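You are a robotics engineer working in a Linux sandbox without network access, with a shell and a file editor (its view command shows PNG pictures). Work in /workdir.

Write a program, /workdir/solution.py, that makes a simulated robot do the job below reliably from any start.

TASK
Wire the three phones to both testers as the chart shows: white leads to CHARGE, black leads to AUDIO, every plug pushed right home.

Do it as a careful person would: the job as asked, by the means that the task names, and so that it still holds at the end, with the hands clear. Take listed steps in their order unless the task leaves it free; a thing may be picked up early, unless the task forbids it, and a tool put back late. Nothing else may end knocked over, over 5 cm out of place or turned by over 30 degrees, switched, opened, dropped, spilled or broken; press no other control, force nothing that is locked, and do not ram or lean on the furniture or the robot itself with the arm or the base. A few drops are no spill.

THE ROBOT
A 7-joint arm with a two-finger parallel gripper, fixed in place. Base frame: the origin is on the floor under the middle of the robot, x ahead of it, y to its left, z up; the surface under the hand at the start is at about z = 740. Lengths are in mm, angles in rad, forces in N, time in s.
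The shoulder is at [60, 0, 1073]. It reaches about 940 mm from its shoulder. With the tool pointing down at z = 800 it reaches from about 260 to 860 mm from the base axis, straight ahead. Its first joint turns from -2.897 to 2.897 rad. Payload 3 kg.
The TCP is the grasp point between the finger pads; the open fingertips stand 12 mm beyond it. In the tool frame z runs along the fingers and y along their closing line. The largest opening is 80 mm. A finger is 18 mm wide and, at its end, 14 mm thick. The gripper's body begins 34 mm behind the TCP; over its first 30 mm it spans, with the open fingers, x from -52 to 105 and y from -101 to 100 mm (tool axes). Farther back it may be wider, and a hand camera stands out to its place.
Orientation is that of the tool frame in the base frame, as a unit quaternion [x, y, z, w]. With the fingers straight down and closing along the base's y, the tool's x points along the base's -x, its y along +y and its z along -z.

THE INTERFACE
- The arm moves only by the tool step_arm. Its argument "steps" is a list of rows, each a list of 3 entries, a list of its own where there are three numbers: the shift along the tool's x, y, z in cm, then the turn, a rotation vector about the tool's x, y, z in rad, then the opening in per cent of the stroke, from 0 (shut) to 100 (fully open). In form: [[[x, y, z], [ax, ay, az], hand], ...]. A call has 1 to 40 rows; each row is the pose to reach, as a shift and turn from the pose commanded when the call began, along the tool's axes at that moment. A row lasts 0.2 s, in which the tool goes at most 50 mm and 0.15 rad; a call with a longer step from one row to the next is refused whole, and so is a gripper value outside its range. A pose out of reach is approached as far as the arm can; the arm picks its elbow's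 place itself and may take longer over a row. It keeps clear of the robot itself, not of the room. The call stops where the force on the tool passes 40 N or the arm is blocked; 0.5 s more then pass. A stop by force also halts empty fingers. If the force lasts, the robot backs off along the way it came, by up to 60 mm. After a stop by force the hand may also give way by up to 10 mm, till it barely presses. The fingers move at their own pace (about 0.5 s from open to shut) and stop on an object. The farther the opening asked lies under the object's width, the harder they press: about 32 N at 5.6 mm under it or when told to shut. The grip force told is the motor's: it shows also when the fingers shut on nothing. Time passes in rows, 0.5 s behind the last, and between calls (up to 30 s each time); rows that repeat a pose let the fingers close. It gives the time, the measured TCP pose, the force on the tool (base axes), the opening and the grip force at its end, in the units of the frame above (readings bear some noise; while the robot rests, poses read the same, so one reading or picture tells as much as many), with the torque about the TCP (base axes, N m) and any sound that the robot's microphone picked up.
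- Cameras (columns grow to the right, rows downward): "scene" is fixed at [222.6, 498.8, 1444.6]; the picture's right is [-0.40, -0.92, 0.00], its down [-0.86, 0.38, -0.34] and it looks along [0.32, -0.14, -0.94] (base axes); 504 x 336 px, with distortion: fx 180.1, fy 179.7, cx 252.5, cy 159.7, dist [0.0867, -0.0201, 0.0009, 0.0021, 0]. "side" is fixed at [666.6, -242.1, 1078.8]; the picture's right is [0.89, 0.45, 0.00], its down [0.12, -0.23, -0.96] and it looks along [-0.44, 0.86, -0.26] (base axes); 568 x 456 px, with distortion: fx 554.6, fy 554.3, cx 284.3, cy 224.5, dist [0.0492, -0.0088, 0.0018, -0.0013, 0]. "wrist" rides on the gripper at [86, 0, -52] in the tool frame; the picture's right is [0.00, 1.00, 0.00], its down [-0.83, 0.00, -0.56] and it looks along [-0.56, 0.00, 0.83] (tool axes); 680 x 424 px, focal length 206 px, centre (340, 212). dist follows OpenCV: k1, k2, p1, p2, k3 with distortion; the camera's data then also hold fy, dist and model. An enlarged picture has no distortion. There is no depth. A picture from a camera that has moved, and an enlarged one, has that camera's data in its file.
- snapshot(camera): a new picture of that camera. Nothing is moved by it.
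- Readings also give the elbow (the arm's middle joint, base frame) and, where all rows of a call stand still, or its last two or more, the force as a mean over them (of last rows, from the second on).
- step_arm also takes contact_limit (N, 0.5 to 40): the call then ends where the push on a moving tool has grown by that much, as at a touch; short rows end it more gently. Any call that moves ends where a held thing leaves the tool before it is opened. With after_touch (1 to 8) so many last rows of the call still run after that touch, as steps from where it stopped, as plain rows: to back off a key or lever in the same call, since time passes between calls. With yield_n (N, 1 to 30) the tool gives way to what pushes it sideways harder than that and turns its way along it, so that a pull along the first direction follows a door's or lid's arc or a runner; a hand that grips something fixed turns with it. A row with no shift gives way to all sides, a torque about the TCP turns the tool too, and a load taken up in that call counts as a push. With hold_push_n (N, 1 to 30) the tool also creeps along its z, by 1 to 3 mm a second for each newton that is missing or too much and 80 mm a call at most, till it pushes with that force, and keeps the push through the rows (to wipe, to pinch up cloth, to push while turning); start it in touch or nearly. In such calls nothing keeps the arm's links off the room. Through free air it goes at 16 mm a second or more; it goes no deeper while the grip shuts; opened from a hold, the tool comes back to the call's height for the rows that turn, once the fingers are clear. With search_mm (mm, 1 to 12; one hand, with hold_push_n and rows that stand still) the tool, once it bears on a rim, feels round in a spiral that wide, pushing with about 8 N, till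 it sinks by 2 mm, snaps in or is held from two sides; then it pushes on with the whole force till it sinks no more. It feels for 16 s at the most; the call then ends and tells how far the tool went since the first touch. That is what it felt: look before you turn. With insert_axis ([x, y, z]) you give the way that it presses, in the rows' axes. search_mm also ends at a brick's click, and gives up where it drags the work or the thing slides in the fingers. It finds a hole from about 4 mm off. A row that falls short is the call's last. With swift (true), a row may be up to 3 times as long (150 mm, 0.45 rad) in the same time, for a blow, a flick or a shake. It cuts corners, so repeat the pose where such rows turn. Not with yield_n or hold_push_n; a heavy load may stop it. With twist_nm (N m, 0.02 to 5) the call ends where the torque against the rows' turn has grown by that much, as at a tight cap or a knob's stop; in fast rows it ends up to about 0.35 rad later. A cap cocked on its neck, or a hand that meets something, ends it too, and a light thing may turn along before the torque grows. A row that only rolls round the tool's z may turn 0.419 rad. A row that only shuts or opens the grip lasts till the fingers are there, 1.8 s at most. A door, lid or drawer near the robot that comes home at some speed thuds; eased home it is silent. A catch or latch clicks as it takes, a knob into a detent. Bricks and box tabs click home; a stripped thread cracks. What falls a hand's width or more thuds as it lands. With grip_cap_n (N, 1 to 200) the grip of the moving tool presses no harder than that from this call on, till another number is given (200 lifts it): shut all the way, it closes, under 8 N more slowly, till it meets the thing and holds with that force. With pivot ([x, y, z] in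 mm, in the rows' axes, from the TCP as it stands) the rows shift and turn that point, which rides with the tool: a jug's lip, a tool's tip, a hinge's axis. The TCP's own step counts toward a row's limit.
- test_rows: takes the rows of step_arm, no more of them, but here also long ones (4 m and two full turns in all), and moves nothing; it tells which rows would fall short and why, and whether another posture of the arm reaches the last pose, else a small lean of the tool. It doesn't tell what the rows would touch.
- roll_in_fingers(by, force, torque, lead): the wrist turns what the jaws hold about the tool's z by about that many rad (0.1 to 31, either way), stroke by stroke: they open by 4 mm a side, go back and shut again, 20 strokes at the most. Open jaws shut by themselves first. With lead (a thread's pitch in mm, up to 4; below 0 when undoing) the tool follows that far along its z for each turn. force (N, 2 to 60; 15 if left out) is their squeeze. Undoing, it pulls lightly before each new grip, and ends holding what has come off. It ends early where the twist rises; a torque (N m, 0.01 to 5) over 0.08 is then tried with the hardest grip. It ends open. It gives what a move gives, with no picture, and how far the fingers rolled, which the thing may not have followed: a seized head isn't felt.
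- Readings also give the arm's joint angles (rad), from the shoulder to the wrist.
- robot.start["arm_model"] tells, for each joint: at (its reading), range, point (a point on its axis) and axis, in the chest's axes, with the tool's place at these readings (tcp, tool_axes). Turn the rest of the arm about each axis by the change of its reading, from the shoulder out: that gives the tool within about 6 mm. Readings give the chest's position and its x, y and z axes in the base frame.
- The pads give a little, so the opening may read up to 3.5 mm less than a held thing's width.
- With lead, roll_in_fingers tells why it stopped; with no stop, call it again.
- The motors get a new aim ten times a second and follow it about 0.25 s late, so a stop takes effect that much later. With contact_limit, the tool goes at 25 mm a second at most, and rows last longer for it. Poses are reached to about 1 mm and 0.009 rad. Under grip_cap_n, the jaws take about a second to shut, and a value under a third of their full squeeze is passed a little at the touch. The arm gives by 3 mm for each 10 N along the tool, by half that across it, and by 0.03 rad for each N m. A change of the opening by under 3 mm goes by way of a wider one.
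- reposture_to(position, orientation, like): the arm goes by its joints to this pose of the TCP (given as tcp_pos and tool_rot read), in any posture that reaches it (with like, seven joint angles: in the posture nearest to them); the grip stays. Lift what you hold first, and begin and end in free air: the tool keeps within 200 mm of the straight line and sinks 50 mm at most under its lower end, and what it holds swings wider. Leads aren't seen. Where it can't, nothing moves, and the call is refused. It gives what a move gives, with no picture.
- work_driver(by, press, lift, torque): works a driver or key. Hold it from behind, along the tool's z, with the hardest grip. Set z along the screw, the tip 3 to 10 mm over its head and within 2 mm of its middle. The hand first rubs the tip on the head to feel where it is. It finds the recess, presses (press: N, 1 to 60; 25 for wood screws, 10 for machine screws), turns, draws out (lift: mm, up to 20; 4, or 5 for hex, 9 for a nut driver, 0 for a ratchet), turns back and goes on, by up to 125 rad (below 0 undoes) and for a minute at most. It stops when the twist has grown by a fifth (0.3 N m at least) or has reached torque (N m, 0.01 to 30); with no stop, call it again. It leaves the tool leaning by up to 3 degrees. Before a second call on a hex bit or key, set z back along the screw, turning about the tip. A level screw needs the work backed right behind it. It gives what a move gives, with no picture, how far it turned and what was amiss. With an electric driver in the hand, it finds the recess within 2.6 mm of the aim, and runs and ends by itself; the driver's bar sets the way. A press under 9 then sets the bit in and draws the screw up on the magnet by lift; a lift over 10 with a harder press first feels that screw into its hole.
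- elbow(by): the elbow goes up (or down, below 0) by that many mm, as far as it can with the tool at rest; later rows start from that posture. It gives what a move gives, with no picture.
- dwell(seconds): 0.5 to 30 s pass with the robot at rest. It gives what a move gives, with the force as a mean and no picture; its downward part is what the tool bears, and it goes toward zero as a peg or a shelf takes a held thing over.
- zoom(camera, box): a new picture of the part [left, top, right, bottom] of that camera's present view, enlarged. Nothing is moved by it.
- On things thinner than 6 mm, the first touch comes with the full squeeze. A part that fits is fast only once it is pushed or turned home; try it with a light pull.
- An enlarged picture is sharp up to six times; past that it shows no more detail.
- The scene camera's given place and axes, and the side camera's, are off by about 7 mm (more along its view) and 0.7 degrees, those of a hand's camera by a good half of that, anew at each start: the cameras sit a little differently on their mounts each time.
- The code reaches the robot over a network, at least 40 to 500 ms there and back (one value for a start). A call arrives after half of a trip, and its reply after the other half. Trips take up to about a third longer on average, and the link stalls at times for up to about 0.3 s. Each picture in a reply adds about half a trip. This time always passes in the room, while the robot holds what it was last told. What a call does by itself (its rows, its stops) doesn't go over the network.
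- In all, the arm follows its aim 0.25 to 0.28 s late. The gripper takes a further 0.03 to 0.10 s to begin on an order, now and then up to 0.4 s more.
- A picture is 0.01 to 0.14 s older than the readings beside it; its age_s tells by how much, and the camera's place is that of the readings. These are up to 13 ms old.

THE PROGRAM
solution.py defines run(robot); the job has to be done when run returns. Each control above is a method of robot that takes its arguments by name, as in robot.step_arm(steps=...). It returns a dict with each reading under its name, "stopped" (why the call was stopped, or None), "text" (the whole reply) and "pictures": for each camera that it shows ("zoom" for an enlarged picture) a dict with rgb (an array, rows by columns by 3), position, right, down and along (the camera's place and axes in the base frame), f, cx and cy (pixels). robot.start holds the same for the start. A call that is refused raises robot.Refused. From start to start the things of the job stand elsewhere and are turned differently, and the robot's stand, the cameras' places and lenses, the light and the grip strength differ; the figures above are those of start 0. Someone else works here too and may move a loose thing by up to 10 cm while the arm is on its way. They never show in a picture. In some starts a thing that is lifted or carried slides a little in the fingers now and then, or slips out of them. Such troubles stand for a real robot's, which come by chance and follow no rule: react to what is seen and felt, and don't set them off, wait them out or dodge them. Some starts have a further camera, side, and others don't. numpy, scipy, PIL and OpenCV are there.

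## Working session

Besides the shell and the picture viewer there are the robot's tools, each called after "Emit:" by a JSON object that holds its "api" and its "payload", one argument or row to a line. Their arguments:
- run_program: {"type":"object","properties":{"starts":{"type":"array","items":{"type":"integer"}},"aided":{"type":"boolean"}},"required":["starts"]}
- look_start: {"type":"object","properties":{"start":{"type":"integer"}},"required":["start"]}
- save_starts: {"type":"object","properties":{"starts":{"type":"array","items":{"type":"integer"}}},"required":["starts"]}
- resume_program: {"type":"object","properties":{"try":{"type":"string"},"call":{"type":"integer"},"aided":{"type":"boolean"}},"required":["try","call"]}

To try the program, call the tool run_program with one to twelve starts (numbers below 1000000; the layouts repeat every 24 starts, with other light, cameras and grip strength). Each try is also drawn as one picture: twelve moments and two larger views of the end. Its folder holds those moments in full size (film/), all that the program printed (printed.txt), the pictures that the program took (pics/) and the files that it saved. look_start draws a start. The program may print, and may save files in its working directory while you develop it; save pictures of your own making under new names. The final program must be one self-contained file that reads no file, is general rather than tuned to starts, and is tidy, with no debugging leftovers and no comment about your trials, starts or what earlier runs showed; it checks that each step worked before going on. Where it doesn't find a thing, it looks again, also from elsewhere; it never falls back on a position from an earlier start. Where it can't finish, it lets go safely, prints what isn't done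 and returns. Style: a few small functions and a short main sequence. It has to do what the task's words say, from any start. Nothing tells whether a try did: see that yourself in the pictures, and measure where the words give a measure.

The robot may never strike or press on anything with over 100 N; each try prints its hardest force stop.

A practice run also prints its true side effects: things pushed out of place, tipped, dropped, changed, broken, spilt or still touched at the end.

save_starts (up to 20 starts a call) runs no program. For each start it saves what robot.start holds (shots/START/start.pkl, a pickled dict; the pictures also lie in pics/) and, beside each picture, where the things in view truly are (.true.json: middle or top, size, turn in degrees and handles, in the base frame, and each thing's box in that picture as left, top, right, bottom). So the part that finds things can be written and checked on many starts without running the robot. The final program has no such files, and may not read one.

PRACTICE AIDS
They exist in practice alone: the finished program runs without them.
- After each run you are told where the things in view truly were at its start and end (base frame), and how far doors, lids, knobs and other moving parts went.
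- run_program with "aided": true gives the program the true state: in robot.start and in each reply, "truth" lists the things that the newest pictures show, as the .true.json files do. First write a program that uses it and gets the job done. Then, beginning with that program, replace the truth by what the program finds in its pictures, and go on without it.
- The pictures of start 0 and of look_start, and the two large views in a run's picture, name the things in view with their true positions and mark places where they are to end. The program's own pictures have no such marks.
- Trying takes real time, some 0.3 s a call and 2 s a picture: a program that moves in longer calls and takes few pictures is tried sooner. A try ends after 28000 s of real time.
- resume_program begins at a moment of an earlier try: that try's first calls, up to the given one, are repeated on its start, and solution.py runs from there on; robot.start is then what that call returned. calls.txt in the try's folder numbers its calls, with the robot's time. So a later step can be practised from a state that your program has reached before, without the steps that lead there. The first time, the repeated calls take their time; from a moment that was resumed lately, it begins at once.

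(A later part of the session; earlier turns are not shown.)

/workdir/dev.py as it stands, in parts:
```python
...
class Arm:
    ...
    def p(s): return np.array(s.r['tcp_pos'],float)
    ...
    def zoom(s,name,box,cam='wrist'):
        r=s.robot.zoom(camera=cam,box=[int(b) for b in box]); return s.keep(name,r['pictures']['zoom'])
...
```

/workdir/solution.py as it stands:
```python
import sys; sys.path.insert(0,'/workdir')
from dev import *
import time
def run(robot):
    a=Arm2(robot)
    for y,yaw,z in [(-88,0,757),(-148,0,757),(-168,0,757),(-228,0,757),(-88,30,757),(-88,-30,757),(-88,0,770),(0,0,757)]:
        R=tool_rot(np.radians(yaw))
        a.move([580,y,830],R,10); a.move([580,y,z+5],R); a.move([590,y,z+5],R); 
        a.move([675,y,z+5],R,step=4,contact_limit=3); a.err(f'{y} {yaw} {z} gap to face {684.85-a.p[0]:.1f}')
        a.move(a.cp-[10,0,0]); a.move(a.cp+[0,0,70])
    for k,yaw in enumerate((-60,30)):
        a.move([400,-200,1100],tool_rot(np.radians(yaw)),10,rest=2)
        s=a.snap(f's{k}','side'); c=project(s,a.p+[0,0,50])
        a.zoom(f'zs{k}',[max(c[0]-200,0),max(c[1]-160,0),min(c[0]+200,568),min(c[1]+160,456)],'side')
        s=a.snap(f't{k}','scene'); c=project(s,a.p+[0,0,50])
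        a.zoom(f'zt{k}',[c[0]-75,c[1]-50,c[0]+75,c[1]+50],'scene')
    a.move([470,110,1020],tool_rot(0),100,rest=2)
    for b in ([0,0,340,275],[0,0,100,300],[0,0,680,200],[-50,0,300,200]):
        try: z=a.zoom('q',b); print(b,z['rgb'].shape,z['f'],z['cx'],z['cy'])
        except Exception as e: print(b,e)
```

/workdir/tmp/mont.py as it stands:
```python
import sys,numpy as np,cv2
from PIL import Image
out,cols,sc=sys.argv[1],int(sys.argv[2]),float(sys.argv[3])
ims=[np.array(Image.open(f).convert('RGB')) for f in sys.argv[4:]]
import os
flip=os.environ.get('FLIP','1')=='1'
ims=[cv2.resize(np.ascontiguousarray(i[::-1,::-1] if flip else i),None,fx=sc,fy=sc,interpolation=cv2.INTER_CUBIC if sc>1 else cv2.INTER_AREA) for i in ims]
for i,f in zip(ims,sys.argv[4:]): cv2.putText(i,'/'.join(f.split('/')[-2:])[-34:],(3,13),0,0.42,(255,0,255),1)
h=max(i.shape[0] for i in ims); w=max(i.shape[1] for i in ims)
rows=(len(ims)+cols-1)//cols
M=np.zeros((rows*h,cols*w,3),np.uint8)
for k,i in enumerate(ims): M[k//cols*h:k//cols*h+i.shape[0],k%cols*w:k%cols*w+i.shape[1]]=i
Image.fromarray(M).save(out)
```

View /workdir/tmp/a.png

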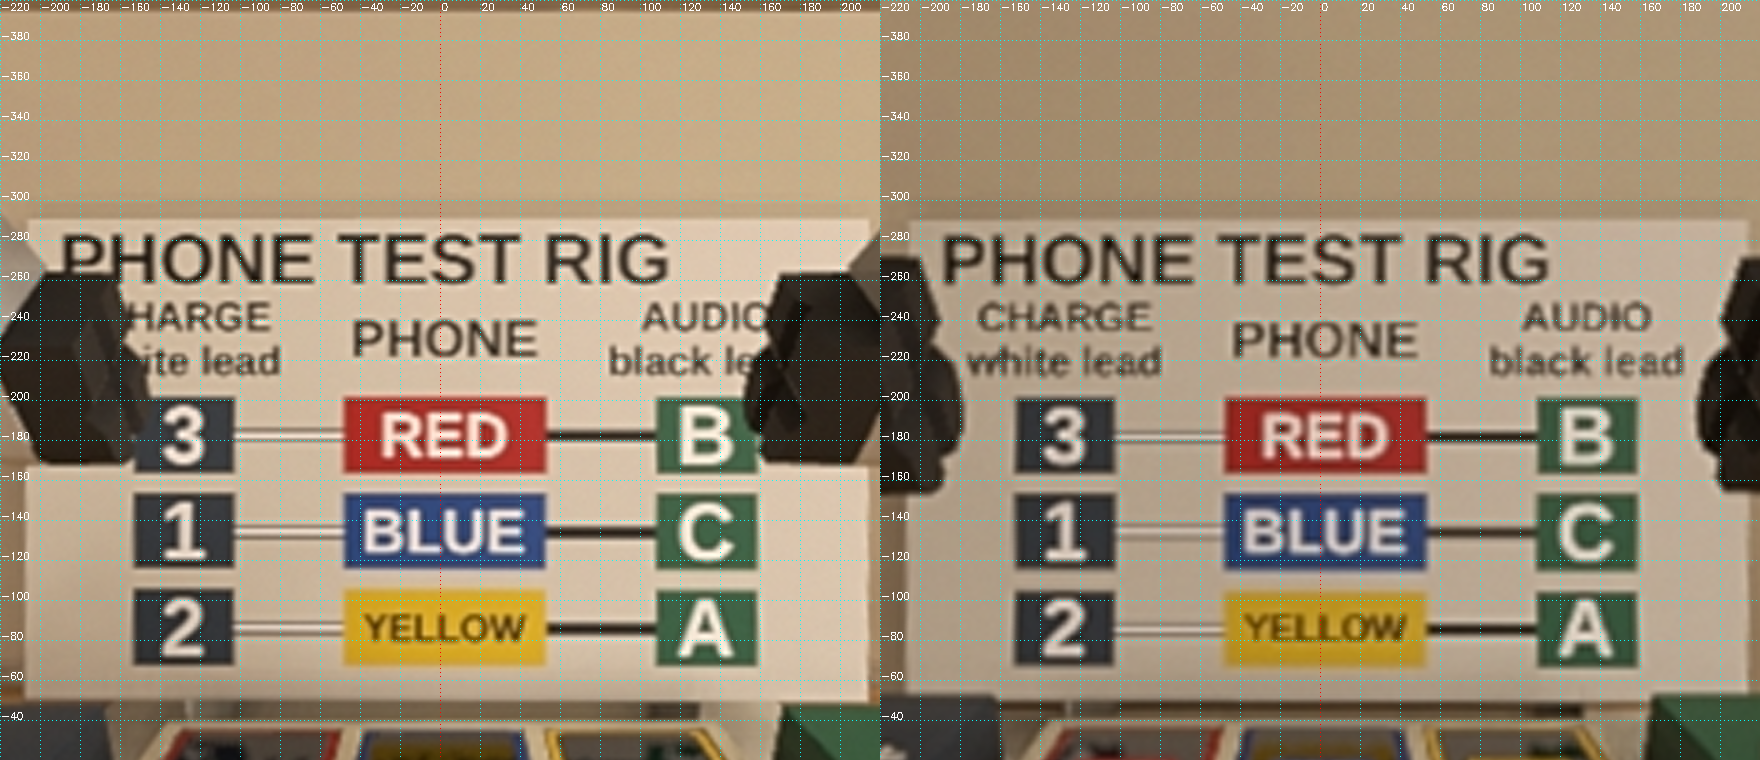

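```bash
cd /workdir; df -h . | tail -1; mkdir -p src; cat > src/00_head.py <<'E'
"""Wire three phones to the CHARGE and AUDIO testers as the chart shows.

All work is done in the rig's frame: the origin lies on the bench under the middle of the row of
sockets, x runs into the sockets, y to the left and z up. Lengths are in mm, angles in rad.
"""
import itertools
from dataclasses import dataclass, field

import cv2
import numpy as np
from scipy import ndimage
from scipy.optimize import least_squares
from scipy.spatial import ConvexHull, cKDTree
from scipy.spatial.transform import Rotation

X, Y, Z = np.eye(3)
BENCH_HEIGHT = 740.0

# The rig's build.
SOCKET_HEIGHT = 35.0
TESTER_Y, TESTER_PITCH, PHONE_PITCH = 198.0, 32.0, 86.0
CHARGE = [("wide", TESTER_Y + k * TESTER_PITCH) for k in (1, 0, -1)]
AUDIO = [("jack", -TESTER_Y + k * TESTER_PITCH) for k in (1, 0, -1)]
PHONE_USB = [("slim", k * PHONE_PITCH + 3) for k in (1, 0, -1)]
PHONE_JACK = [("jack", k * PHONE_PITCH - 24) for k in (1, 0, -1)]
SOCKETS = CHARGE + PHONE_USB + PHONE_JACK + AUDIO
SOCKET_RIM = {"wide": (15.0, 7.0), "slim": (11.0, 5.0), "jack": (6.0, 6.0)}
CHART_FOOT, CHART_LEAN, CHART_COLUMN = 154.0, 0.38, 130.5

# The hand camera in the tool frame, near enough to aim a zoom.
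CAMERA_PLACE = np.array([86.0, 0, -52])
CAMERA_AXES = np.array([[0, 1, 0], [-0.827, 0, -0.563], [-0.563, 0, 0.827]]).T
PICTURE, FOCAL = np.array([680, 424]), 206.0


class Trouble(Exception):
    """A step did not work."""


def unit(v):
    return v / max(np.linalg.norm(v), 1e-9)


def ramp(v, low, high):
    return np.clip((v - low) / (high - low), 0, 1)


def wrap(angle):
    return (angle + np.pi) % (2 * np.pi) - np.pi


def turn(axis, angle):
    return Rotation.from_rotvec(np.multiply(axis, angle)).as_matrix()


def tool_axes(heading=0.0, lean=0.0):
    """Fingers down, the camera behind them facing `heading`; `lean` tips the fingers forward."""
    return turn(Z, heading) @ turn(Y, np.pi - lean)


def grid(xs, ys, zs):
    return np.stack(np.meshgrid(xs, ys, zs), -1).reshape(-1, 3).astype(float)


def mouth(socket):
    return np.array([0, socket[1], SOCKET_HEIGHT])


E
cat > src/10_hand.py <<'E'
# ---------------------------------------------------------------- arm and camera

class View:
    """A picture of the hand camera, placed in the hand's working frame."""

    def __init__(self, picture, hand):
        self.picture, self.rgb = picture, picture["rgb"]
        self.f, self.centre = picture["f"], np.array([picture["cx"], picture["cy"]])
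        self.place(hand.mount, hand.origin, hand.axes)

    def place(self, mount, origin, axes):
        told = np.array([self.picture[k] for k in ("right", "down", "along")]).T
        self.eye = (self.picture["position"] + told @ mount[:3] - origin) @ axes
        self.axes = axes.T @ told @ Rotation.from_rotvec(mount[3:]).as_matrix()
        return self

    def project(self, points):
        seen = (np.asarray(points) - self.eye) @ self.axes
        return self.centre + self.f * seen[..., :2] / np.maximum(seen[..., 2:], 1e-3)

    def shows(self, points, margin=0):
        pixels = self.project(points)
        return ((pixels >= margin) & (pixels <= PICTURE - 1 - margin)).all(-1)

    def sample(self, points, image=None, border=cv2.BORDER_REPLICATE):
        """The picture's (or image's) values at a 2-D array of points."""
        pixels = np.clip(self.project(points), -9, 9999).astype(np.float32)
        image = self.rgb if image is None else image
        return cv2.remap(image, pixels, None, cv2.INTER_LINEAR, borderMode=border)


def sheet(origin, across, down, us, vs):
    """Points on a plane, as rows by columns by 3."""
    return origin + np.asarray(us)[None, :, None] * across + np.asarray(vs)[:, None, None] * down


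class Hand:
    """Moves the tool to poses in a working frame and takes pictures there."""

    def __init__(self, robot):
        self.robot, self.reading = robot, robot.start
        self.origin, self.axes, self.mount = np.zeros(3), np.eye(3), np.zeros(6)
        self.shoulder = np.add(robot.start["chest position"], robot.start["arm_model"]["point"][0])
        self.opening = self.gap
        self.aim = self.pos, self.rot

    def set_frame(self, origin, yaw):
        pos, rot = self.origin + self.axes @ self.aim[0], self.axes @ self.aim[1]
        shoulder = self.origin + self.axes @ self.shoulder
        self.origin, self.axes = np.array(origin, float), turn(Z, yaw)
        self.aim = (pos - self.origin) @ self.axes, self.axes.T @ rot
        self.shoulder = (shoulder - self.origin) @ self.axes

    @property
    def pos(self):
        return (self.reading["tcp_pos"] - self.origin) @ self.axes

    @property
    def rot(self):
        return self.axes.T @ Rotation.from_quat(self.reading["tool_rot"]).as_matrix()

    @property
    def force(self):
        return np.array(self.reading.get("mean force", self.reading["force"])) @ self.axes

    @property
    def gap(self):
        return self.reading["finger_gap"]

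    def reaches(self, pos, rot):
        """Whether the pose leaves the elbow a useful bend."""
        to_wrist = pos - 207 * rot[:, 2] - self.shoulder
        along = to_wrist @ rot[:, 2]
        return np.hypot(np.linalg.norm(to_wrist - along * rot[:, 2]) - 88, along) < 692

    def go(self, *poses, opening=None, step=40.0, rest=0, **options):
        """Go through poses (a position, or a position and axes). False if the arm was stopped."""
        self.opening = self.opening if opening is None else opening
        path = [self.aim]
        for pose in poses or [self.aim]:
            pos, rot = pose if isinstance(pose, tuple) else (pose, path[-1][1])
            start, start_rot = path[-1]
            shift, spin = pos - start, Rotation.from_matrix(start_rot.T @ rot).as_rotvec()
            n = int(np.ceil(max(np.linalg.norm(shift) / step, np.linalg.norm(spin) / 0.13, 1)))
            path += [(start + shift * k / n, start_rot @ turn(spin, k / n)) for k in range(1, n + 1)]
        path = path[1:] + path[-1:] * rest
        return all(self.run_rows(path[i:i + 20], options) for i in range(0, len(path), 20))

    def run_rows(self, path, options):
        start, start_rot = self.aim
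        rows = [[((pos - start) @ start_rot / 10).tolist(),
                 Rotation.from_matrix(start_rot.T @ rot).as_rotvec().tolist(),
                 float(np.clip(self.opening / 0.8, 0, 100))] for pos, rot in path]
        self.reading = self.robot.step_arm(steps=rows, **options)
        self.aim = path[-1]
        if self.reading["stopped"]:
            way = unit(path[-1][0] - start)
            on_line = start + way * ((self.pos - start) @ way)
            straight = np.linalg.norm(on_line - self.pos) < 3 and np.allclose(start_rot, path[-1][1])
            self.aim = (on_line, start_rot) if straight else (self.pos, self.rot)
        return not self.reading["stopped"]

    def look(self, target=None, zoom=1.0, box=None):
        """A picture, enlarged round a point or to a box."""
        if target is not None:
            seen = ((target - self.pos) @ self.rot - CAMERA_PLACE) @ CAMERA_AXES
            half = PICTURE / 2 / zoom
            middle = np.clip(PICTURE / 2 + FOCAL * seen[:2] / seen[2], half, PICTURE - half)
            box = [*(middle - half), *(middle + half)]
        if box is None:
            return View(self.robot.snapshot(camera="wrist")["pictures"]["wrist"], self)
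        reply = self.robot.zoom(camera="wrist", box=[int(round(v)) for v in box])
        return View(reply["pictures"]["zoom"], self)


E
cat > src/20_rig.py <<'E'
# ---------------------------------------------------------------- the rig and its chart

def colours(rgb):
    r, g, b = cv2.split(cv2.GaussianBlur(rgb, (0, 0), 0.8).astype(np.float32) + 6)
    return {"green": ramp(g / np.maximum(r, b), 1.05, 1.25),
            "navy": ramp(b / r, 0.7, 0.85) * ramp(g / b, 1.25, 1.1) * ramp(g, 140, 100),
            "red": ramp(r / g, 2.0, 2.6) * ramp(b / g, 0.6, 0.8),
            "blue": ramp(b / r, 1.3, 1.7),
            "yellow": ramp(g / b, 2.4, 3.2) * ramp(g / r, 0.68, 0.76),
            "wood": ramp(r / b, 1.5, 1.9) * ramp(r / g, 2.0, 1.8) * ramp(r / g, 1.1, 1.2)}


def match_rig(view, xs, ys, yaws, z):
    """(score, origin, yaw) of the rig's pose whose coloured parts fit the view best."""
    maps = colours(view.rgb)
    maps["phone"] = maps["red"] + maps["blue"] + maps["yellow"]
    tester = np.vstack([grid([4, 33, 70, 112], [-48, 48], [70]), grid([75, 112], [0], [70]),
                        grid([0], [-48, 48], [6, 45]), grid([0], [0], [26])])
    phone = np.vstack([grid([0], [-25, -12, 14], [38]), grid([86, 104], [-18, 18], [43])])
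    marks = [("green", tester - TESTER_Y * Y, 2), ("navy", tester + TESTER_Y * Y, 1),
             ("phone", np.vstack([phone + k * PHONE_PITCH * Y for k in (-1, 0, 1)]), 1.5),
             ("wood", grid([-15], np.arange(-240, 241, 60), [0]), 0.5)]
    origins, found = grid(xs, ys, [z]), []
    for yaw in yaws:
        score = sum(weight * view.sample(origins[:, None] + points @ turn(Z, yaw).T, maps[name],
                                         cv2.BORDER_CONSTANT).mean(1)
                    for name, points, weight in marks)
        found.append((score.max(), origins[score.argmax()], yaw))
    return max(found, key=lambda f: f[0])


def locate_rig(view, z):
    wide = np.arange(-480, 481, 16)
    facing = np.arctan2(view.axes[1, 2], view.axes[0, 2])
    x, y, _ = view.eye + turn(Z, facing) @ (330 * X)
    _, (x, y, _), yaw = match_rig(view, x + wide, y + wide, facing + np.radians(np.arange(-70, 71, 5)), z)
    near = np.arange(-21, 22, 3)
    return match_rig(view, x + near, y + near, yaw + np.radians(np.arange(-5, 5.1, 0.5)), z)


def swing_to(hand, bearing, radius, height):
    """Go on an arc round the robot, facing outward."""
    now = np.arctan2(*(hand.pos - hand.shoulder)[1::-1])
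    arc = [np.array([hand.shoulder[0] + radius * np.cos(a), hand.shoulder[1] + radius * np.sin(a), height])
           for a in np.linspace(now, bearing, 2 + int(abs(bearing - now) / 0.3))]
    hand.go(*arc[:-1], (arc[-1], tool_axes(bearing)), opening=80, rest=2)


def find_rig(hand):
    """Set the hand's frame on the rig, roughly."""
    first = np.arctan2(*(hand.pos - hand.shoulder)[1::-1])
    for bearing in (0.6 * first, 0.0, 0.8, -0.8, 1.5, -1.5):
        swing_to(hand, bearing, 400, BENCH_HEIGHT + 320)
        score, origin, yaw = locate_rig(hand.look(), BENCH_HEIGHT)
        if score < 2.0:
            continue
        hand.set_frame(origin, yaw)
        hand.go((np.array([-190.0, 0, 240]), tool_axes()), rest=2)
        near = np.arange(-45, 46, 3)
        score, origin, more = match_rig(hand.look(), near, near, np.radians(np.arange(-8, 8.1, 0.5)), 0)
        if score > 2.8:
            hand.set_frame(hand.origin + hand.axes @ origin, yaw + more)
            return
        hand.go(hand.aim[0] + 80 * Z)
        hand.set_frame(np.zeros(3), 0)
    raise Trouble("the rig was not found")


def peak(scores, row, col):
    """The place of a maximum, to a fraction of a cell."""
    def offset(a, b, c):
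        return 0.5 * (a - c) / min(a - 2 * b + c, -1e-9)
    if not (0 < row < scores.shape[0] - 1 and 0 < col < scores.shape[1] - 1):
        return np.array([row, col], float)
    return np.array([row + offset(*scores[row - 1:row + 2, col]), col + offset(*scores[row, col - 1:col + 2])])


def spot_sockets(view, reach, cell=0.2):
    """[(socket, pixel)] of the pale socket rims, sought up to `reach` from where they should be."""
    def span(half):
        return np.arange(-int(half / cell), int(half / cell) + 1) * cell
    pale, scores = view.rgb.min(2).astype(np.float32), {}
    for socket in SOCKETS:
        if view.shows(mouth(socket), 25):
            w, h = np.divide(SOCKET_RIM[socket[0]], 2)
            u, v = np.meshgrid(span(w + 1.2), span(h + 1.2))
            out = np.hypot(u, v) - w if socket[0] == "jack" else np.maximum(abs(u) - w, abs(v) - h)
            rim = np.exp(-((out + 0.3) / 0.45) ** 2).astype(np.float32)
            face = view.sample(sheet(mouth(socket), Y, Z, span(u.max() + reach + cell / 2),
                                     span(v.max() + reach + cell / 2)), pale)
            scores[socket] = cv2.matchTemplate(face, rim, cv2.TM_CCOEFF_NORMED)
    if not scores:
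        return []
    together = sum(ndimage.maximum_filter(s, 7).clip(0) ** 2 for s in scores.values())
    row, col = np.unravel_index(ndimage.gaussian_filter(together, 2).argmax(), together.shape)
    rows, cols = np.indices(together.shape)
    found = []
    for socket, score in scores.items():
        best = np.unravel_index(np.where(np.hypot(rows - row, cols - col) < 9, score, -1).argmax(), score.shape)
        if score[best] > 0.55:
            dz, dy = (peak(score, *best) - score.shape[0] // 2) * cell
            found.append((socket, view.project(mouth(socket) + dy * Y + dz * Z)))
    return found


def fit_rig(hand, views, reach):
    """Fit the rig's pose and the camera's mount to the sockets in the views; the errors in mm."""
    spots = [spot_sockets(view, reach) for view in views]
    origin, yaw = hand.origin, np.arctan2(hand.axes[1, 0], hand.axes[0, 0])

    def errors(p):
        out = []
        for view, found in zip(views, spots):
            view.place(p[4:], origin + p[:3], turn(Z, yaw + p[3]))
            out += [(view.project(mouth(s)) - pixel) * np.linalg.norm(mouth(s) - view.eye) / view.f
                    for s, pixel in found]
        return np.concatenate(out + [p[4:7] * 0.02, p[7:] * 8])

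    fit = least_squares(errors, np.r_[np.zeros(4), hand.mount], loss="cauchy", f_scale=reach / 10,
                        x_scale=[1, 1, 1, 0.005, 1, 1, 1, 0.005, 0.005, 0.005])
    hand.mount = fit.x[4:]
    hand.set_frame(origin + fit.x[:3], yaw + fit.x[3])
    return np.linalg.norm(errors(fit.x)[:-6].reshape(-1, 2), axis=1)


def calibrate(hand):
    """Find the rig exactly, and the camera's true mount with it; gives the views taken."""
    views = []
    for extra in (0, 15, 30):
        for y, heading, lean, back, up in ((198, 0, 0.5, 70, 45), (190, 0.6, 0.15, 75, 55), (50, -0.5, 0.1, 75, 55),
                                           (-50, 0.55, 0, 75, 55), (-190, -0.55, 0, 75, 55), (-198, 0, 0.5, 70, 45)):
            target = np.array([0, y, SOCKET_HEIGHT])
            pos = target + turn(Z, heading) @ [-back - extra, 0, up + extra]
            hand.go((pos, tool_axes(heading, lean)), opening=80, rest=3)
            views.append(hand.look(target, 3))
        for reach in (14, 4, 2):
            errors = fit_rig(hand, views, reach)
        if (errors < 0.4).sum() >= max(15, 0.75 * len(errors)):
            return views
    raise Trouble("the sockets could not be measured")


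def glyph(view, points):
    """The pale character in the middle of a patch, cut out and brought to one size."""
    patch = view.sample(points, view.rgb.min(2))
    _, ink = cv2.threshold(patch, 0, 1, cv2.THRESH_BINARY | cv2.THRESH_OTSU)
    count, labels, stats, middles = cv2.connectedComponentsWithStats(ink)
    off_middle = np.linalg.norm(middles - np.divide(ink.shape[::-1], 2), axis=1) / ink.shape[0]
    k = max(range(1, count), key=lambda i: stats[i, 4] * (off_middle[i] < 0.25), default=0)
    left, top, w, h, _ = stats[k]
    cut = cv2.resize((labels == k)[top:top + h, left:left + w].astype(np.float32), (24, 32))
    cut = cv2.GaussianBlur(cut, (0, 0), 1.2).ravel()
    return unit(cut - cut.mean())


def best_order(scores):
    """For each row of a square table its column, and how clearly that beats the next best order."""
    ranked = sorted((sum(scores[i][j] for i, j in enumerate(order)), order)
                    for order in itertools.permutations(range(len(scores))))
    return ranked[-1][1], ranked[-1][0] - ranked[-2][0]


def read_chart(hand, views):
    """The six links, each a pair (tester socket, phone socket)."""
    def label(socket):
        at = mouth(socket) + 14.5 * Z
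        view = max((v for v in views if v.shows(at, 45)), key=lambda v: unit(at - v.eye)[0])
        return glyph(view, sheet(at, -Y, -Z, np.arange(-10, 10, 0.2), np.arange(-8, 8, 0.2)))

    names, up = ("red", "blue", "yellow"), turn(Y, CHART_LEAN) @ Z
    board = sheet(CHART_FOOT * X, -Y, up, np.arange(-80, 80), np.arange(260, 30, -1))
    for back in (200, 160, 250):
        hand.go((np.array([-back, 0, 160.0]), tool_axes(0, 0.45)), opening=80, rest=2)
        view = hand.look(np.array([130, 0, 95]), 2.6)
        maps = colours(view.rgb)
        cells = [cv2.blur(view.sample(board, maps[name]), (96, 36)) for name in names]
        rows = [board[np.unravel_index(cell.argmax(), cell.shape)] for cell in cells]
        phones, sure = best_order([[view.sample(sheet([0, y, 38], Y, Z, [-32, -22, -15, 12, 22], [-2, 0, 2]), maps[name]).mean()
                                    for _, y in PHONE_USB] for name in names])
        links = []
        for side, tester, phone in ((1, CHARGE, PHONE_USB), (-1, AUDIO, PHONE_JACK)):
            printed = [glyph(view, sheet(row + side * CHART_COLUMN * Y, -Y, -up, np.arange(-20, 20, 0.4),
                                         np.arange(-17, 17, 0.4))) for row in rows]
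            order, margin = best_order(np.array(printed) @ np.array([label(s) for s in tester]).T)
            links += [(tester[i], phone[j]) for i, j in zip(order, phones)]
            sure = min(sure, margin)
        if sure > 0.2 and min(cell.max() for cell in cells) > 0.3:
            return links
    raise Trouble("the chart could not be read")


E
cat > src/dev_common.py <<'E'
# ---- development only
import pickle as _pk, time as _time, functools as _ft
from PIL import Image as _Im
np.set_printoptions(precision=2, suppress=True, linewidth=170)
def _save_view(name, v, **extra):
    _Im.fromarray(v.rgb).save(name + '.png', compress_level=3)
    _pk.dump(dict(picture={k: x for k, x in v.picture.items() if k != 'rgb'}, eye=v.eye, axes=v.axes, **extra), open(name + '.pkl', 'wb'))
def _trace(name, show=lambda r: r):
    f = globals()[name]
    @_ft.wraps(f)
    def g(*a, **k):
        t = _time.process_time(); r = f(*a, **k)
        print(f'  [{name} {_time.process_time()-t:.1f}s]', show(r)); return r
    globals()[name] = g
E
cat > src/dev_gather.py <<'E'
_trace('locate_rig'); _trace('fit_rig', lambda e: (len(e), np.percentile(e,[50,75,100]))); _trace('best_order')
def run(robot):
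    t=_time.time()
    hand = Hand(robot)
    find_rig(hand); print('coarse', hand.origin, hand.axes[:, 0])
    views = calibrate(hand); print('fine', hand.origin, np.degrees(np.arctan2(hand.axes[1,0],hand.axes[0,0])), hand.mount[:3], np.degrees(hand.mount[3:]))
    for i,v in enumerate(views): _save_view(f'cal{i}',v)
    print(read_chart(hand, views))
    hand.go((np.array([-122.,0,222]),tool_axes(0,-0.35)),rest=3)
    _pk.dump((hand.origin,hand.axes,hand.mount),open('frame.pkl','wb'))
    r=robot.snapshot(camera='wrist'); _pk.dump(r.get('truth'),open('truth.pkl','wb'))
    _save_view('s_all',View(r['pictures']['wrist'],hand))
    for i,b in enumerate(([0,0,440,275],[240,0,680,275])): _save_view(f's_half{i}',hand.look(box=b))
    for i,(x,y) in enumerate(itertools.product((0,215,430),(0,125))): _save_view(f's_six{i}',hand.look(box=[x,y,x+250,y+156]))
    print('real',_time.time()-t)
E
cat src/00_head.py src/10_hand.py src/20_rig.py src/dev_common.py src/dev_gather.py > solution.py; python3 -c "import solution"
```

```text
/dev/vda        252G  1.6G   80G   2% /
```

Emit:
{"api": "run_program", "payload": {
  "starts": [0,8,12,23],
  "aided": true
}}

```text
start 0: the program ran to its end; ended at 33 s after 28 calls; force stops 0; side effects: none; picture: runs/010_start0/film.png
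truly, at the start (base frame, mm): white usb lead middle [69.0, 596.0, 743.0]; wide white plug middle [120.0, 713.0, 744.0], turned -30.0 degrees; slim white plug middle [148.0, 693.0, 743.0], turned -37.0 degrees; white usb lead middle [98.0, 587.0, 744.0]; wide white plug middle [192.0, 672.0, 744.0], turned -56.0 degrees; slim white plug middle [215.0, 637.0, 743.0], turned -58.0 degrees; white usb lead middle [172.0, 467.0, 742.0]; wide white plug middle [264.0, 555.0, 744.0], turned -56.0 degrees; slim white plug middle [287.0, 520.0, 743.0], turned -56.0 degrees; black audio lead middle [264.0, 381.0, 742.0]; black plug middle [311.0, 488.0, 744.0], turned -48.0 degrees; black plug middle [360.0, 483.0, 744.0], turned -34.0 degrees; black audio lead middle [302.0, 333.0, 743.0]; black plug middle [389.0, 428.0, 744.0], turned -48.0 degrees; black plug middle [414.0, 398.0, 744.0], turned -60.0 degrees; black audio lead middle [450.0, 238.0, 742.0]
truly, at the end (base frame, mm): white usb lead middle [69.0, 596.0, 743.0]; wide white plug middle [120.0, 713.0, 744.0], turned -30.0 degrees; slim white plug middle [148.0, 693.0, 743.0], turned -37.0 degrees; white usb lead middle [98.0, 587.0, 744.0]; wide white plug middle [192.0, 672.0, 744.0], turned -56.0 degrees; slim white plug middle [215.0, 637.0, 743.0], turned -58.0 degrees; white usb lead middle [172.0, 467.0, 742.0]; wide white plug middle [264.0, 555.0, 744.0], turned -56.0 degrees; slim white plug middle [287.0, 520.0, 743.0], turned -56.0 degrees; black audio lead middle [264.0, 381.0, 742.0]; black plug middle [311.0, 488.0, 744.0], turned -48.0 degrees; black plug middle [360.0, 483.0, 744.0], turned -34.0 degrees; black audio lead middle [302.0, 333.0, 743.0]; black plug middle [389.0, 428.0,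 744.0], turned -48.0 degrees; black plug middle [414.0, 398.0, 744.0], turned -60.0 degrees; black audio lead middle [450.0, 238.0, 742.0]
  [locate_rig 1.4s] (np.float32(3.5757883), array([377.69, 593.43, 740.  ]), np.float64(0.7795476088451884))
coarse [371.36 599.83 740.  ] [0.72 0.69 0.  ]
  [fit_rig 0.5s] (20, array([0.1 , 0.13, 0.3 ]))
  [fit_rig 0.3s] (23, array([0.1 , 0.13, 0.22]))
  [fit_rig 0.3s] (23, array([0.09, 0.13, 0.23]))
fine [371.31 596.82 739.32] 44.969463307201835 [-0.07 -1.3  -4.62] [ 0.06  0.17 -0.28]
  [best_order 0.0s] ((0, 1, 2), np.float32(1.9315665))
  [best_order 0.0s] ((2, 0, 1), np.float32(0.8659613))
  [best_order 0.0s] ((1, 2, 0), np.float32(1.0029535))
[(('wide', 166.0), ('slim', 89.0)), (('wide', 230.0), ('slim', 3.0)), (('wide', 198.0), ('slim', -83.0)), (('jack', -198.0), ('jack', 62.0)), (('jack', -230.0), ('jack', -24.0)), (('jack', -166.0), ('jack', -110.0))]
real 53.675007820129395

start 8: the program ran to its end; ended at 45 s after 28 calls; force stops 0; side effects: none; picture: runs/010_start8/film.png
truly, at the start (base frame, mm): white usb lead middle [487.0, -106.0, 742.0]; wide white plug middle [577.0, -195.0, 744.0], turned -145.0 degrees; slim white plug middle [543.0, -220.0, 743.0], turned -145.0 degrees; white usb lead middle [330.0, -223.0, 742.0]; wide white plug middle [431.0, -299.0, 744.0], turned -138.0 degrees; slim white plug middle [403.0, -327.0, 743.0], turned -136.0 degrees; white usb lead middle [425.0, -229.0, 742.0]; wide white plug middle [511.0, -322.0, 744.0], turned -146.0 degrees; slim white plug middle [477.0, -345.0, 743.0], turned -148.0 degrees; black audio lead middle [237.0, -368.0, 744.0]; black plug middle [367.0, -386.0, 744.0], turned -106.0 degrees; black plug middle [353.0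, -424.0, 744.0], turned -113.0 degrees; black audio lead middle [189.0, -383.0, 742.0]; black plug middle [294.0, -457.0, 744.0], turned -128.0 degrees; black plug middle [269.0, -487.0, 744.0], turned -134.0 degrees; black audio lead middle [187.0, -547.0, 742.0]
truly, at the end (base frame, mm): white usb lead middle [487.0, -106.0, 742.0]; wide white plug middle [577.0, -195.0, 744.0], turned -145.0 degrees; slim white plug middle [543.0, -220.0, 743.0], turned -145.0 degrees; white usb lead middle [330.0, -223.0, 742.0]; wide white plug middle [431.0, -299.0, 744.0], turned -138.0 degrees; slim white plug middle [403.0, -327.0, 743.0], turned -136.0 degrees; white usb lead middle [425.0, -229.0, 742.0]; wide white plug middle [511.0, -322.0, 744.0], turned -146.0 degrees; slim white plug middle [477.0, -345.0, 743.0], turned -148.0 degrees; black audio lead middle [237.0, -368.0, 744.0]; black plug middle [367.0, -386.0, 744.0], turned -106.0 degrees; black plug middle [353.0, -424.0, 744.0], turned -113.0 degrees; black audio lead middle [189.0, -383.0, 742.0]; black plug middle [294.0, -457.0, 744.0], turned -128.0 degrees; black plug middle [269.0, -487.0, 744.0], turned -134.0 degrees; black audio lead middle [187.0, -547.0, 742.0]
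  [locate_rig 1.6s] (np.float32(3.8574193), array([ 451.89, -437.96,  740.  ]), np.float64(-0.7914492160006583))
coarse [ 451.89 -437.96  740.  ] [ 0.7  -0.71  0.  ]
  [fit_rig 0.6s] (23, array([0.1 , 0.12, 0.24]))
  [fit_rig 0.3s] (23, array([0.08, 0.1 , 0.14]))
  [fit_rig 0.3s] (23, array([0.08, 0.1 , 0.14]))
fine [ 456.15 -441.04  739.65] -44.92431173362217 [0.83 3.12 0.67] [-0.23  0.16  0.18]
  [best_order 0.0s] ((0, 1, 2), np.float32(1.8993957))
  [best_order 0.0s] ((2, 0, 1), np.float32(0.89437556))
  [best_order 0.0s] ((1, 2, 0), np.float32(0.94614744))
[(('wide', 166.0), ('slim', 89.0)), (('wide', 230.0), ('slim', 3.0)), (('wide', 198.0), ('slim', -83.0)), (('jack', -198.0), ('jack', 62.0)), (('jack', -230.0), ('jack', -24.0)), (('jack', -166.0), ('jack', -110.0))]
real 58.6608829498291

start 12: the program ran to its end; ended at 41 s after 28 calls; force stops 0; side effects: none; picture: runs/010_start12/film.png
truly, at the start (base frame, mm): white usb lead middle [301.0, 462.0, 744.0]; wide white plug middle [360.0, 574.0, 744.0], turned -39.0 degrees; slim white plug middle [393.0, 550.0, 744.0], turned -36.0 degrees; white usb lead middle [343.0, 524.0, 745.0]; wide white plug middle [409.0, 629.0, 744.0], turned -43.0 degrees; slim white plug middle [440.0, 601.0, 743.0], turned -43.0 degrees; white usb lead middle [365.0, 495.0, 743.0]; wide white plug middle [464.0, 575.0, 744.0], turned -61.0 degrees; slim white plug middle [483.0, 538.0, 743.0], turned -58.0 degrees; black audio lead middle [420.0, 386.0, 742.0]; black plug middle [507.0, 482.0, 744.0], turned -51.0 degrees; black plug middle [533.0, 450.0, 744.0], turned -51.0 degrees; black audio lead middle [486.0, 334.0, 742.0]; black plug middle [580.0, 423.0, 744.0], turned -56.0 degrees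; black plug middle [604.0, 389.0, 744.0], turned -56.0 degrees; black audio lead middle [613.0, 230.0, 742.0]
truly, at the end (base frame, mm): white usb lead middle [301.0, 462.0, 744.0]; wide white plug middle [360.0, 574.0, 744.0], turned -39.0 degrees; slim white plug middle [393.0, 550.0, 744.0], turned -36.0 degrees; white usb lead middle [343.0, 524.0, 745.0]; wide white plug middle [409.0, 629.0, 744.0], turned -43.0 degrees; slim white plug middle [440.0, 601.0, 743.0], turned -43.0 degrees; white usb lead middle [365.0, 495.0, 743.0]; wide white plug middle [464.0, 575.0, 744.0], turned -61.0 degrees; slim white plug middle [483.0, 538.0, 743.0], turned -58.0 degrees; black audio lead middle [420.0, 386.0, 742.0]; black plug middle [507.0, 482.0, 744.0], turned -51.0 degrees; black plug middle [533.0, 450.0, 744.0], turned -51.0 degrees; black audio lead middle [486.0, 334.0, 742.0]; black plug middle [580.0, 423.0, 744.0], turned -56.0 degrees; black plug middle [604.0, 389.0, 744.0], turned -56.0 degrees; black audio lead middle [613.0, 230.0, 742.0]
  [locate_rig 1.2s] (np.float32(3.5255115), array([542.43, 565.47, 740.  ]), np.float64(0.7832865768110227))
coarse [544.56 567.59 740.  ] [0.71 0.71 0.  ]
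  [fit_rig 0.5s] (22, array([0.14, 0.2 , 0.36]))
  [fit_rig 0.3s] (23, array([0.12, 0.18, 0.29]))
  [fit_rig 0.2s] (23, array([0.13, 0.17, 0.3 ]))
fine [547.93 561.92 740.21] 44.969338319319625 [-7.03 -1.6  -1.6 ] [-0.11  0.3  -0.1 ]
  [best_order 0.0s] ((0, 1, 2), np.float32(1.9989414))
  [best_order 0.0s] ((2, 0, 1), np.float32(0.8722365))
  [best_order 0.0s] ((1, 2, 0), np.float32(1.0042299))
[(('wide', 166.0), ('slim', 89.0)), (('wide', 230.0), ('slim', 3.0)), (('wide', 198.0), ('slim', -83.0)), (('jack', -198.0), ('jack', 62.0)), (('jack', -230.0), ('jack', -24.0)), (('jack', -166.0), ('jack', -110.0))]
real 56.74264669418335

start 23: the program crashed; ended at 79 s after 30 calls; force stops 0; side effects: none; picture: runs/010_start23/film.png
truly, at the start (base frame, mm): white usb lead middle [-39.0, 654.0, 742.0]; wide white plug middle [24.0, 764.0, 744.0], turned -40.0 degrees; slim white plug middle [57.0, 737.0, 743.0], turned -40.0 degrees; white usb lead middle [109.0, 603.0, 743.0]; wide white plug middle [125.0, 729.0, 744.0], turned -18.0 degrees; slim white plug middle [166.0, 717.0, 743.0], turned -17.0 degrees; white usb lead middle [74.0, 613.0, 743.0]; wide white plug middle [192.0, 677.0, 744.0], turned -60.0 degrees; slim white plug middle [193.0, 619.0, 743.0], turned -74.0 degrees; black audio lead middle [180.0, 510.0, 742.0]; black plug middle [260.0, 612.0, 744.0], turned -47.0 degrees; black plug middle [288.0, 582.0, 744.0], turned -47.0 degrees; black audio lead middle [235.0, 401.0, 742.0]; black plug middle [298.0, 516.0, 744.0], turned -38.0 degrees; black plug middle [331.0, 490.0, 744.0], turned -38.0 degrees; black audio lead middle [494.0, 391.0, 742.0]
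truly, at the end (base frame, mm): white usb lead middle [-39.0, 654.0, 742.0]; wide white plug middle [24.0, 764.0, 744.0], turned -40.0 degrees; slim white plug middle [57.0, 737.0, 743.0], turned -40.0 degrees; white usb lead middle [109.0, 603.0, 743.0]; wide white plug middle [125.0, 729.0, 744.0], turned -18.0 degrees; slim white plug middle [166.0, 717.0, 743.0], turned -17.0 degrees; white usb lead middle [74.0, 613.0, 743.0]; wide white plug middle [192.0, 677.0, 744.0], turned -60.0 degrees; slim white plug middle [193.0, 619.0, 743.0], turned -74.0 degrees; black audio lead middle [180.0, 510.0, 742.0]; black plug middle [260.0, 612.0, 744.0], turned -47.0 degrees; black plug middle [288.0, 582.0, 744.0], turned -47.0 degrees; black audio lead middle [235.0, 401.0, 742.0]; black plug middle [298.0, 516.0, 744.0], turned -38.0 degrees; black plug middle [331.0, 490.0, 744.0], turned -38.0 degrees; black audio lead middle [494.0, 391.0, 742.0]
  [locate_rig 1.2s] (np.float32(3.3630576), array([300.59, 667.09, 740.  ]), np.float64(0.7532636750813675))
  [locate_rig 1.2s] (np.float32(1.2058251), array([717.  , 467.28, 740.  ]), np.float64(-0.7770275790772095))
  [locate_rig 1.4s] (np.float32(3.4365215), array([299.58, 663.1 , 740.  ]), np.float64(0.7493100605453281))
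  [locate_rig 1.2s] (np.float32(2.1347413), array([ 104.71, -700.16,  740.  ]), np.float64(0.2884664589286399))
  [locate_rig 1.2s] (np.float32(3.3718414), array([299.34, 666.65, 740.  ]), np.float64(0.7530926885979852))
  [locate_rig 1.2s] (np.float32(1.9772799), array([ 147.85, -680.45,  740.  ]), np.float64(-0.32150357504122923))
Traceback (most recent call last):
  File "solution.py", line 393, in run
    find_rig(hand); print('coarse', hand.origin, hand.axes[:, 0])
    ~~~~~~~~^^^^^^
  File "solution.py", line 249, in find_rig
    raise Trouble("the rig was not found")
<run_path>.Trouble: the rig was not found
```

```bash
cd /workdir; D=runs/010_start23; ls $D/pics | grep png | tr '\n' ' '; python3 tmp/mont.py tmp/a.png 3 0.9 $(ls $D/pics/*wrist.png | sed -n 2,10p)
```

```text
000_scene.png 000_side.png 000_wrist.png 002_wrist.png 005_wrist.png 010_wrist.png 013_wrist.png 015_wrist.png 021_wrist.png 024_wrist.png 031_wrist.png 033_wrist.png 040_wrist.png 
```

View /workdir/tmp/a.png

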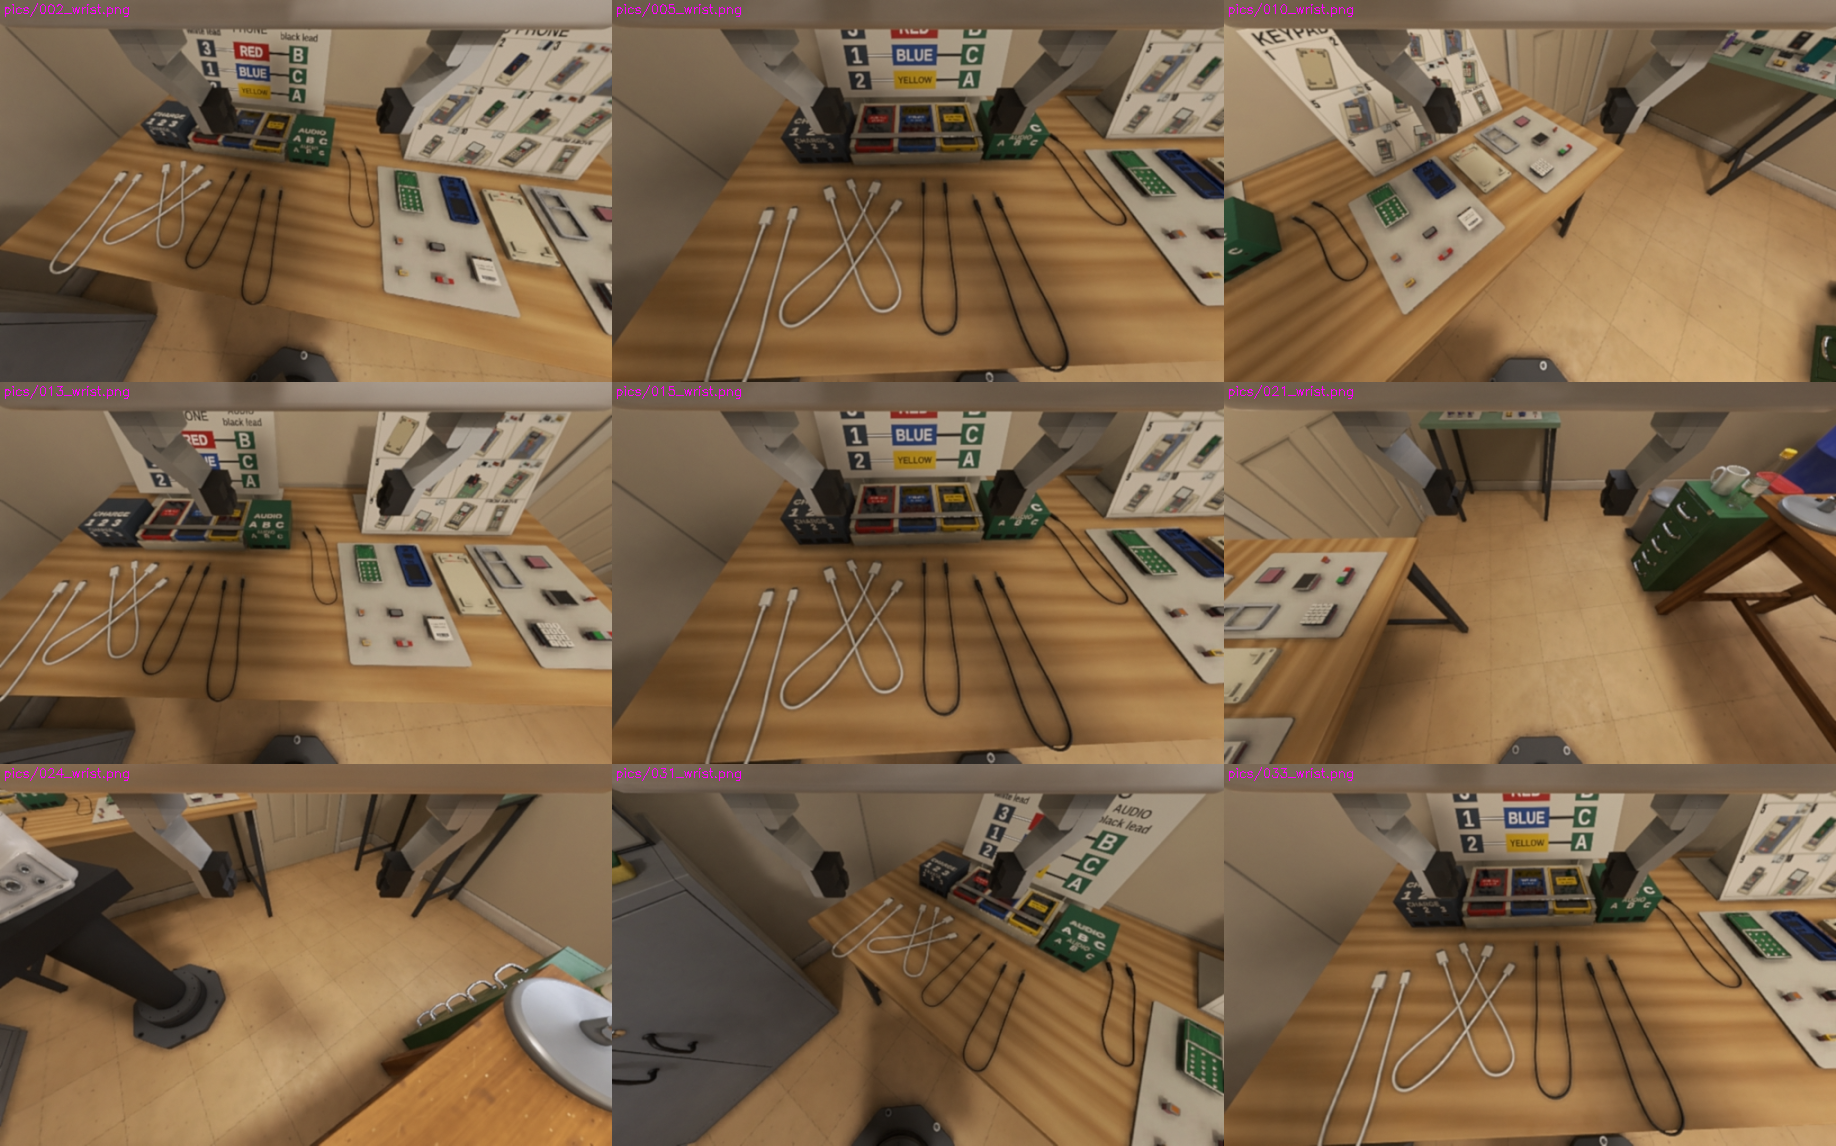

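```bash
cd /workdir; python3 tmp/mont.py tmp/a.png 3 0.95 runs/010_start{0,8,12}/s_{all,half1,half0}.png
```

```text
(no output)
```

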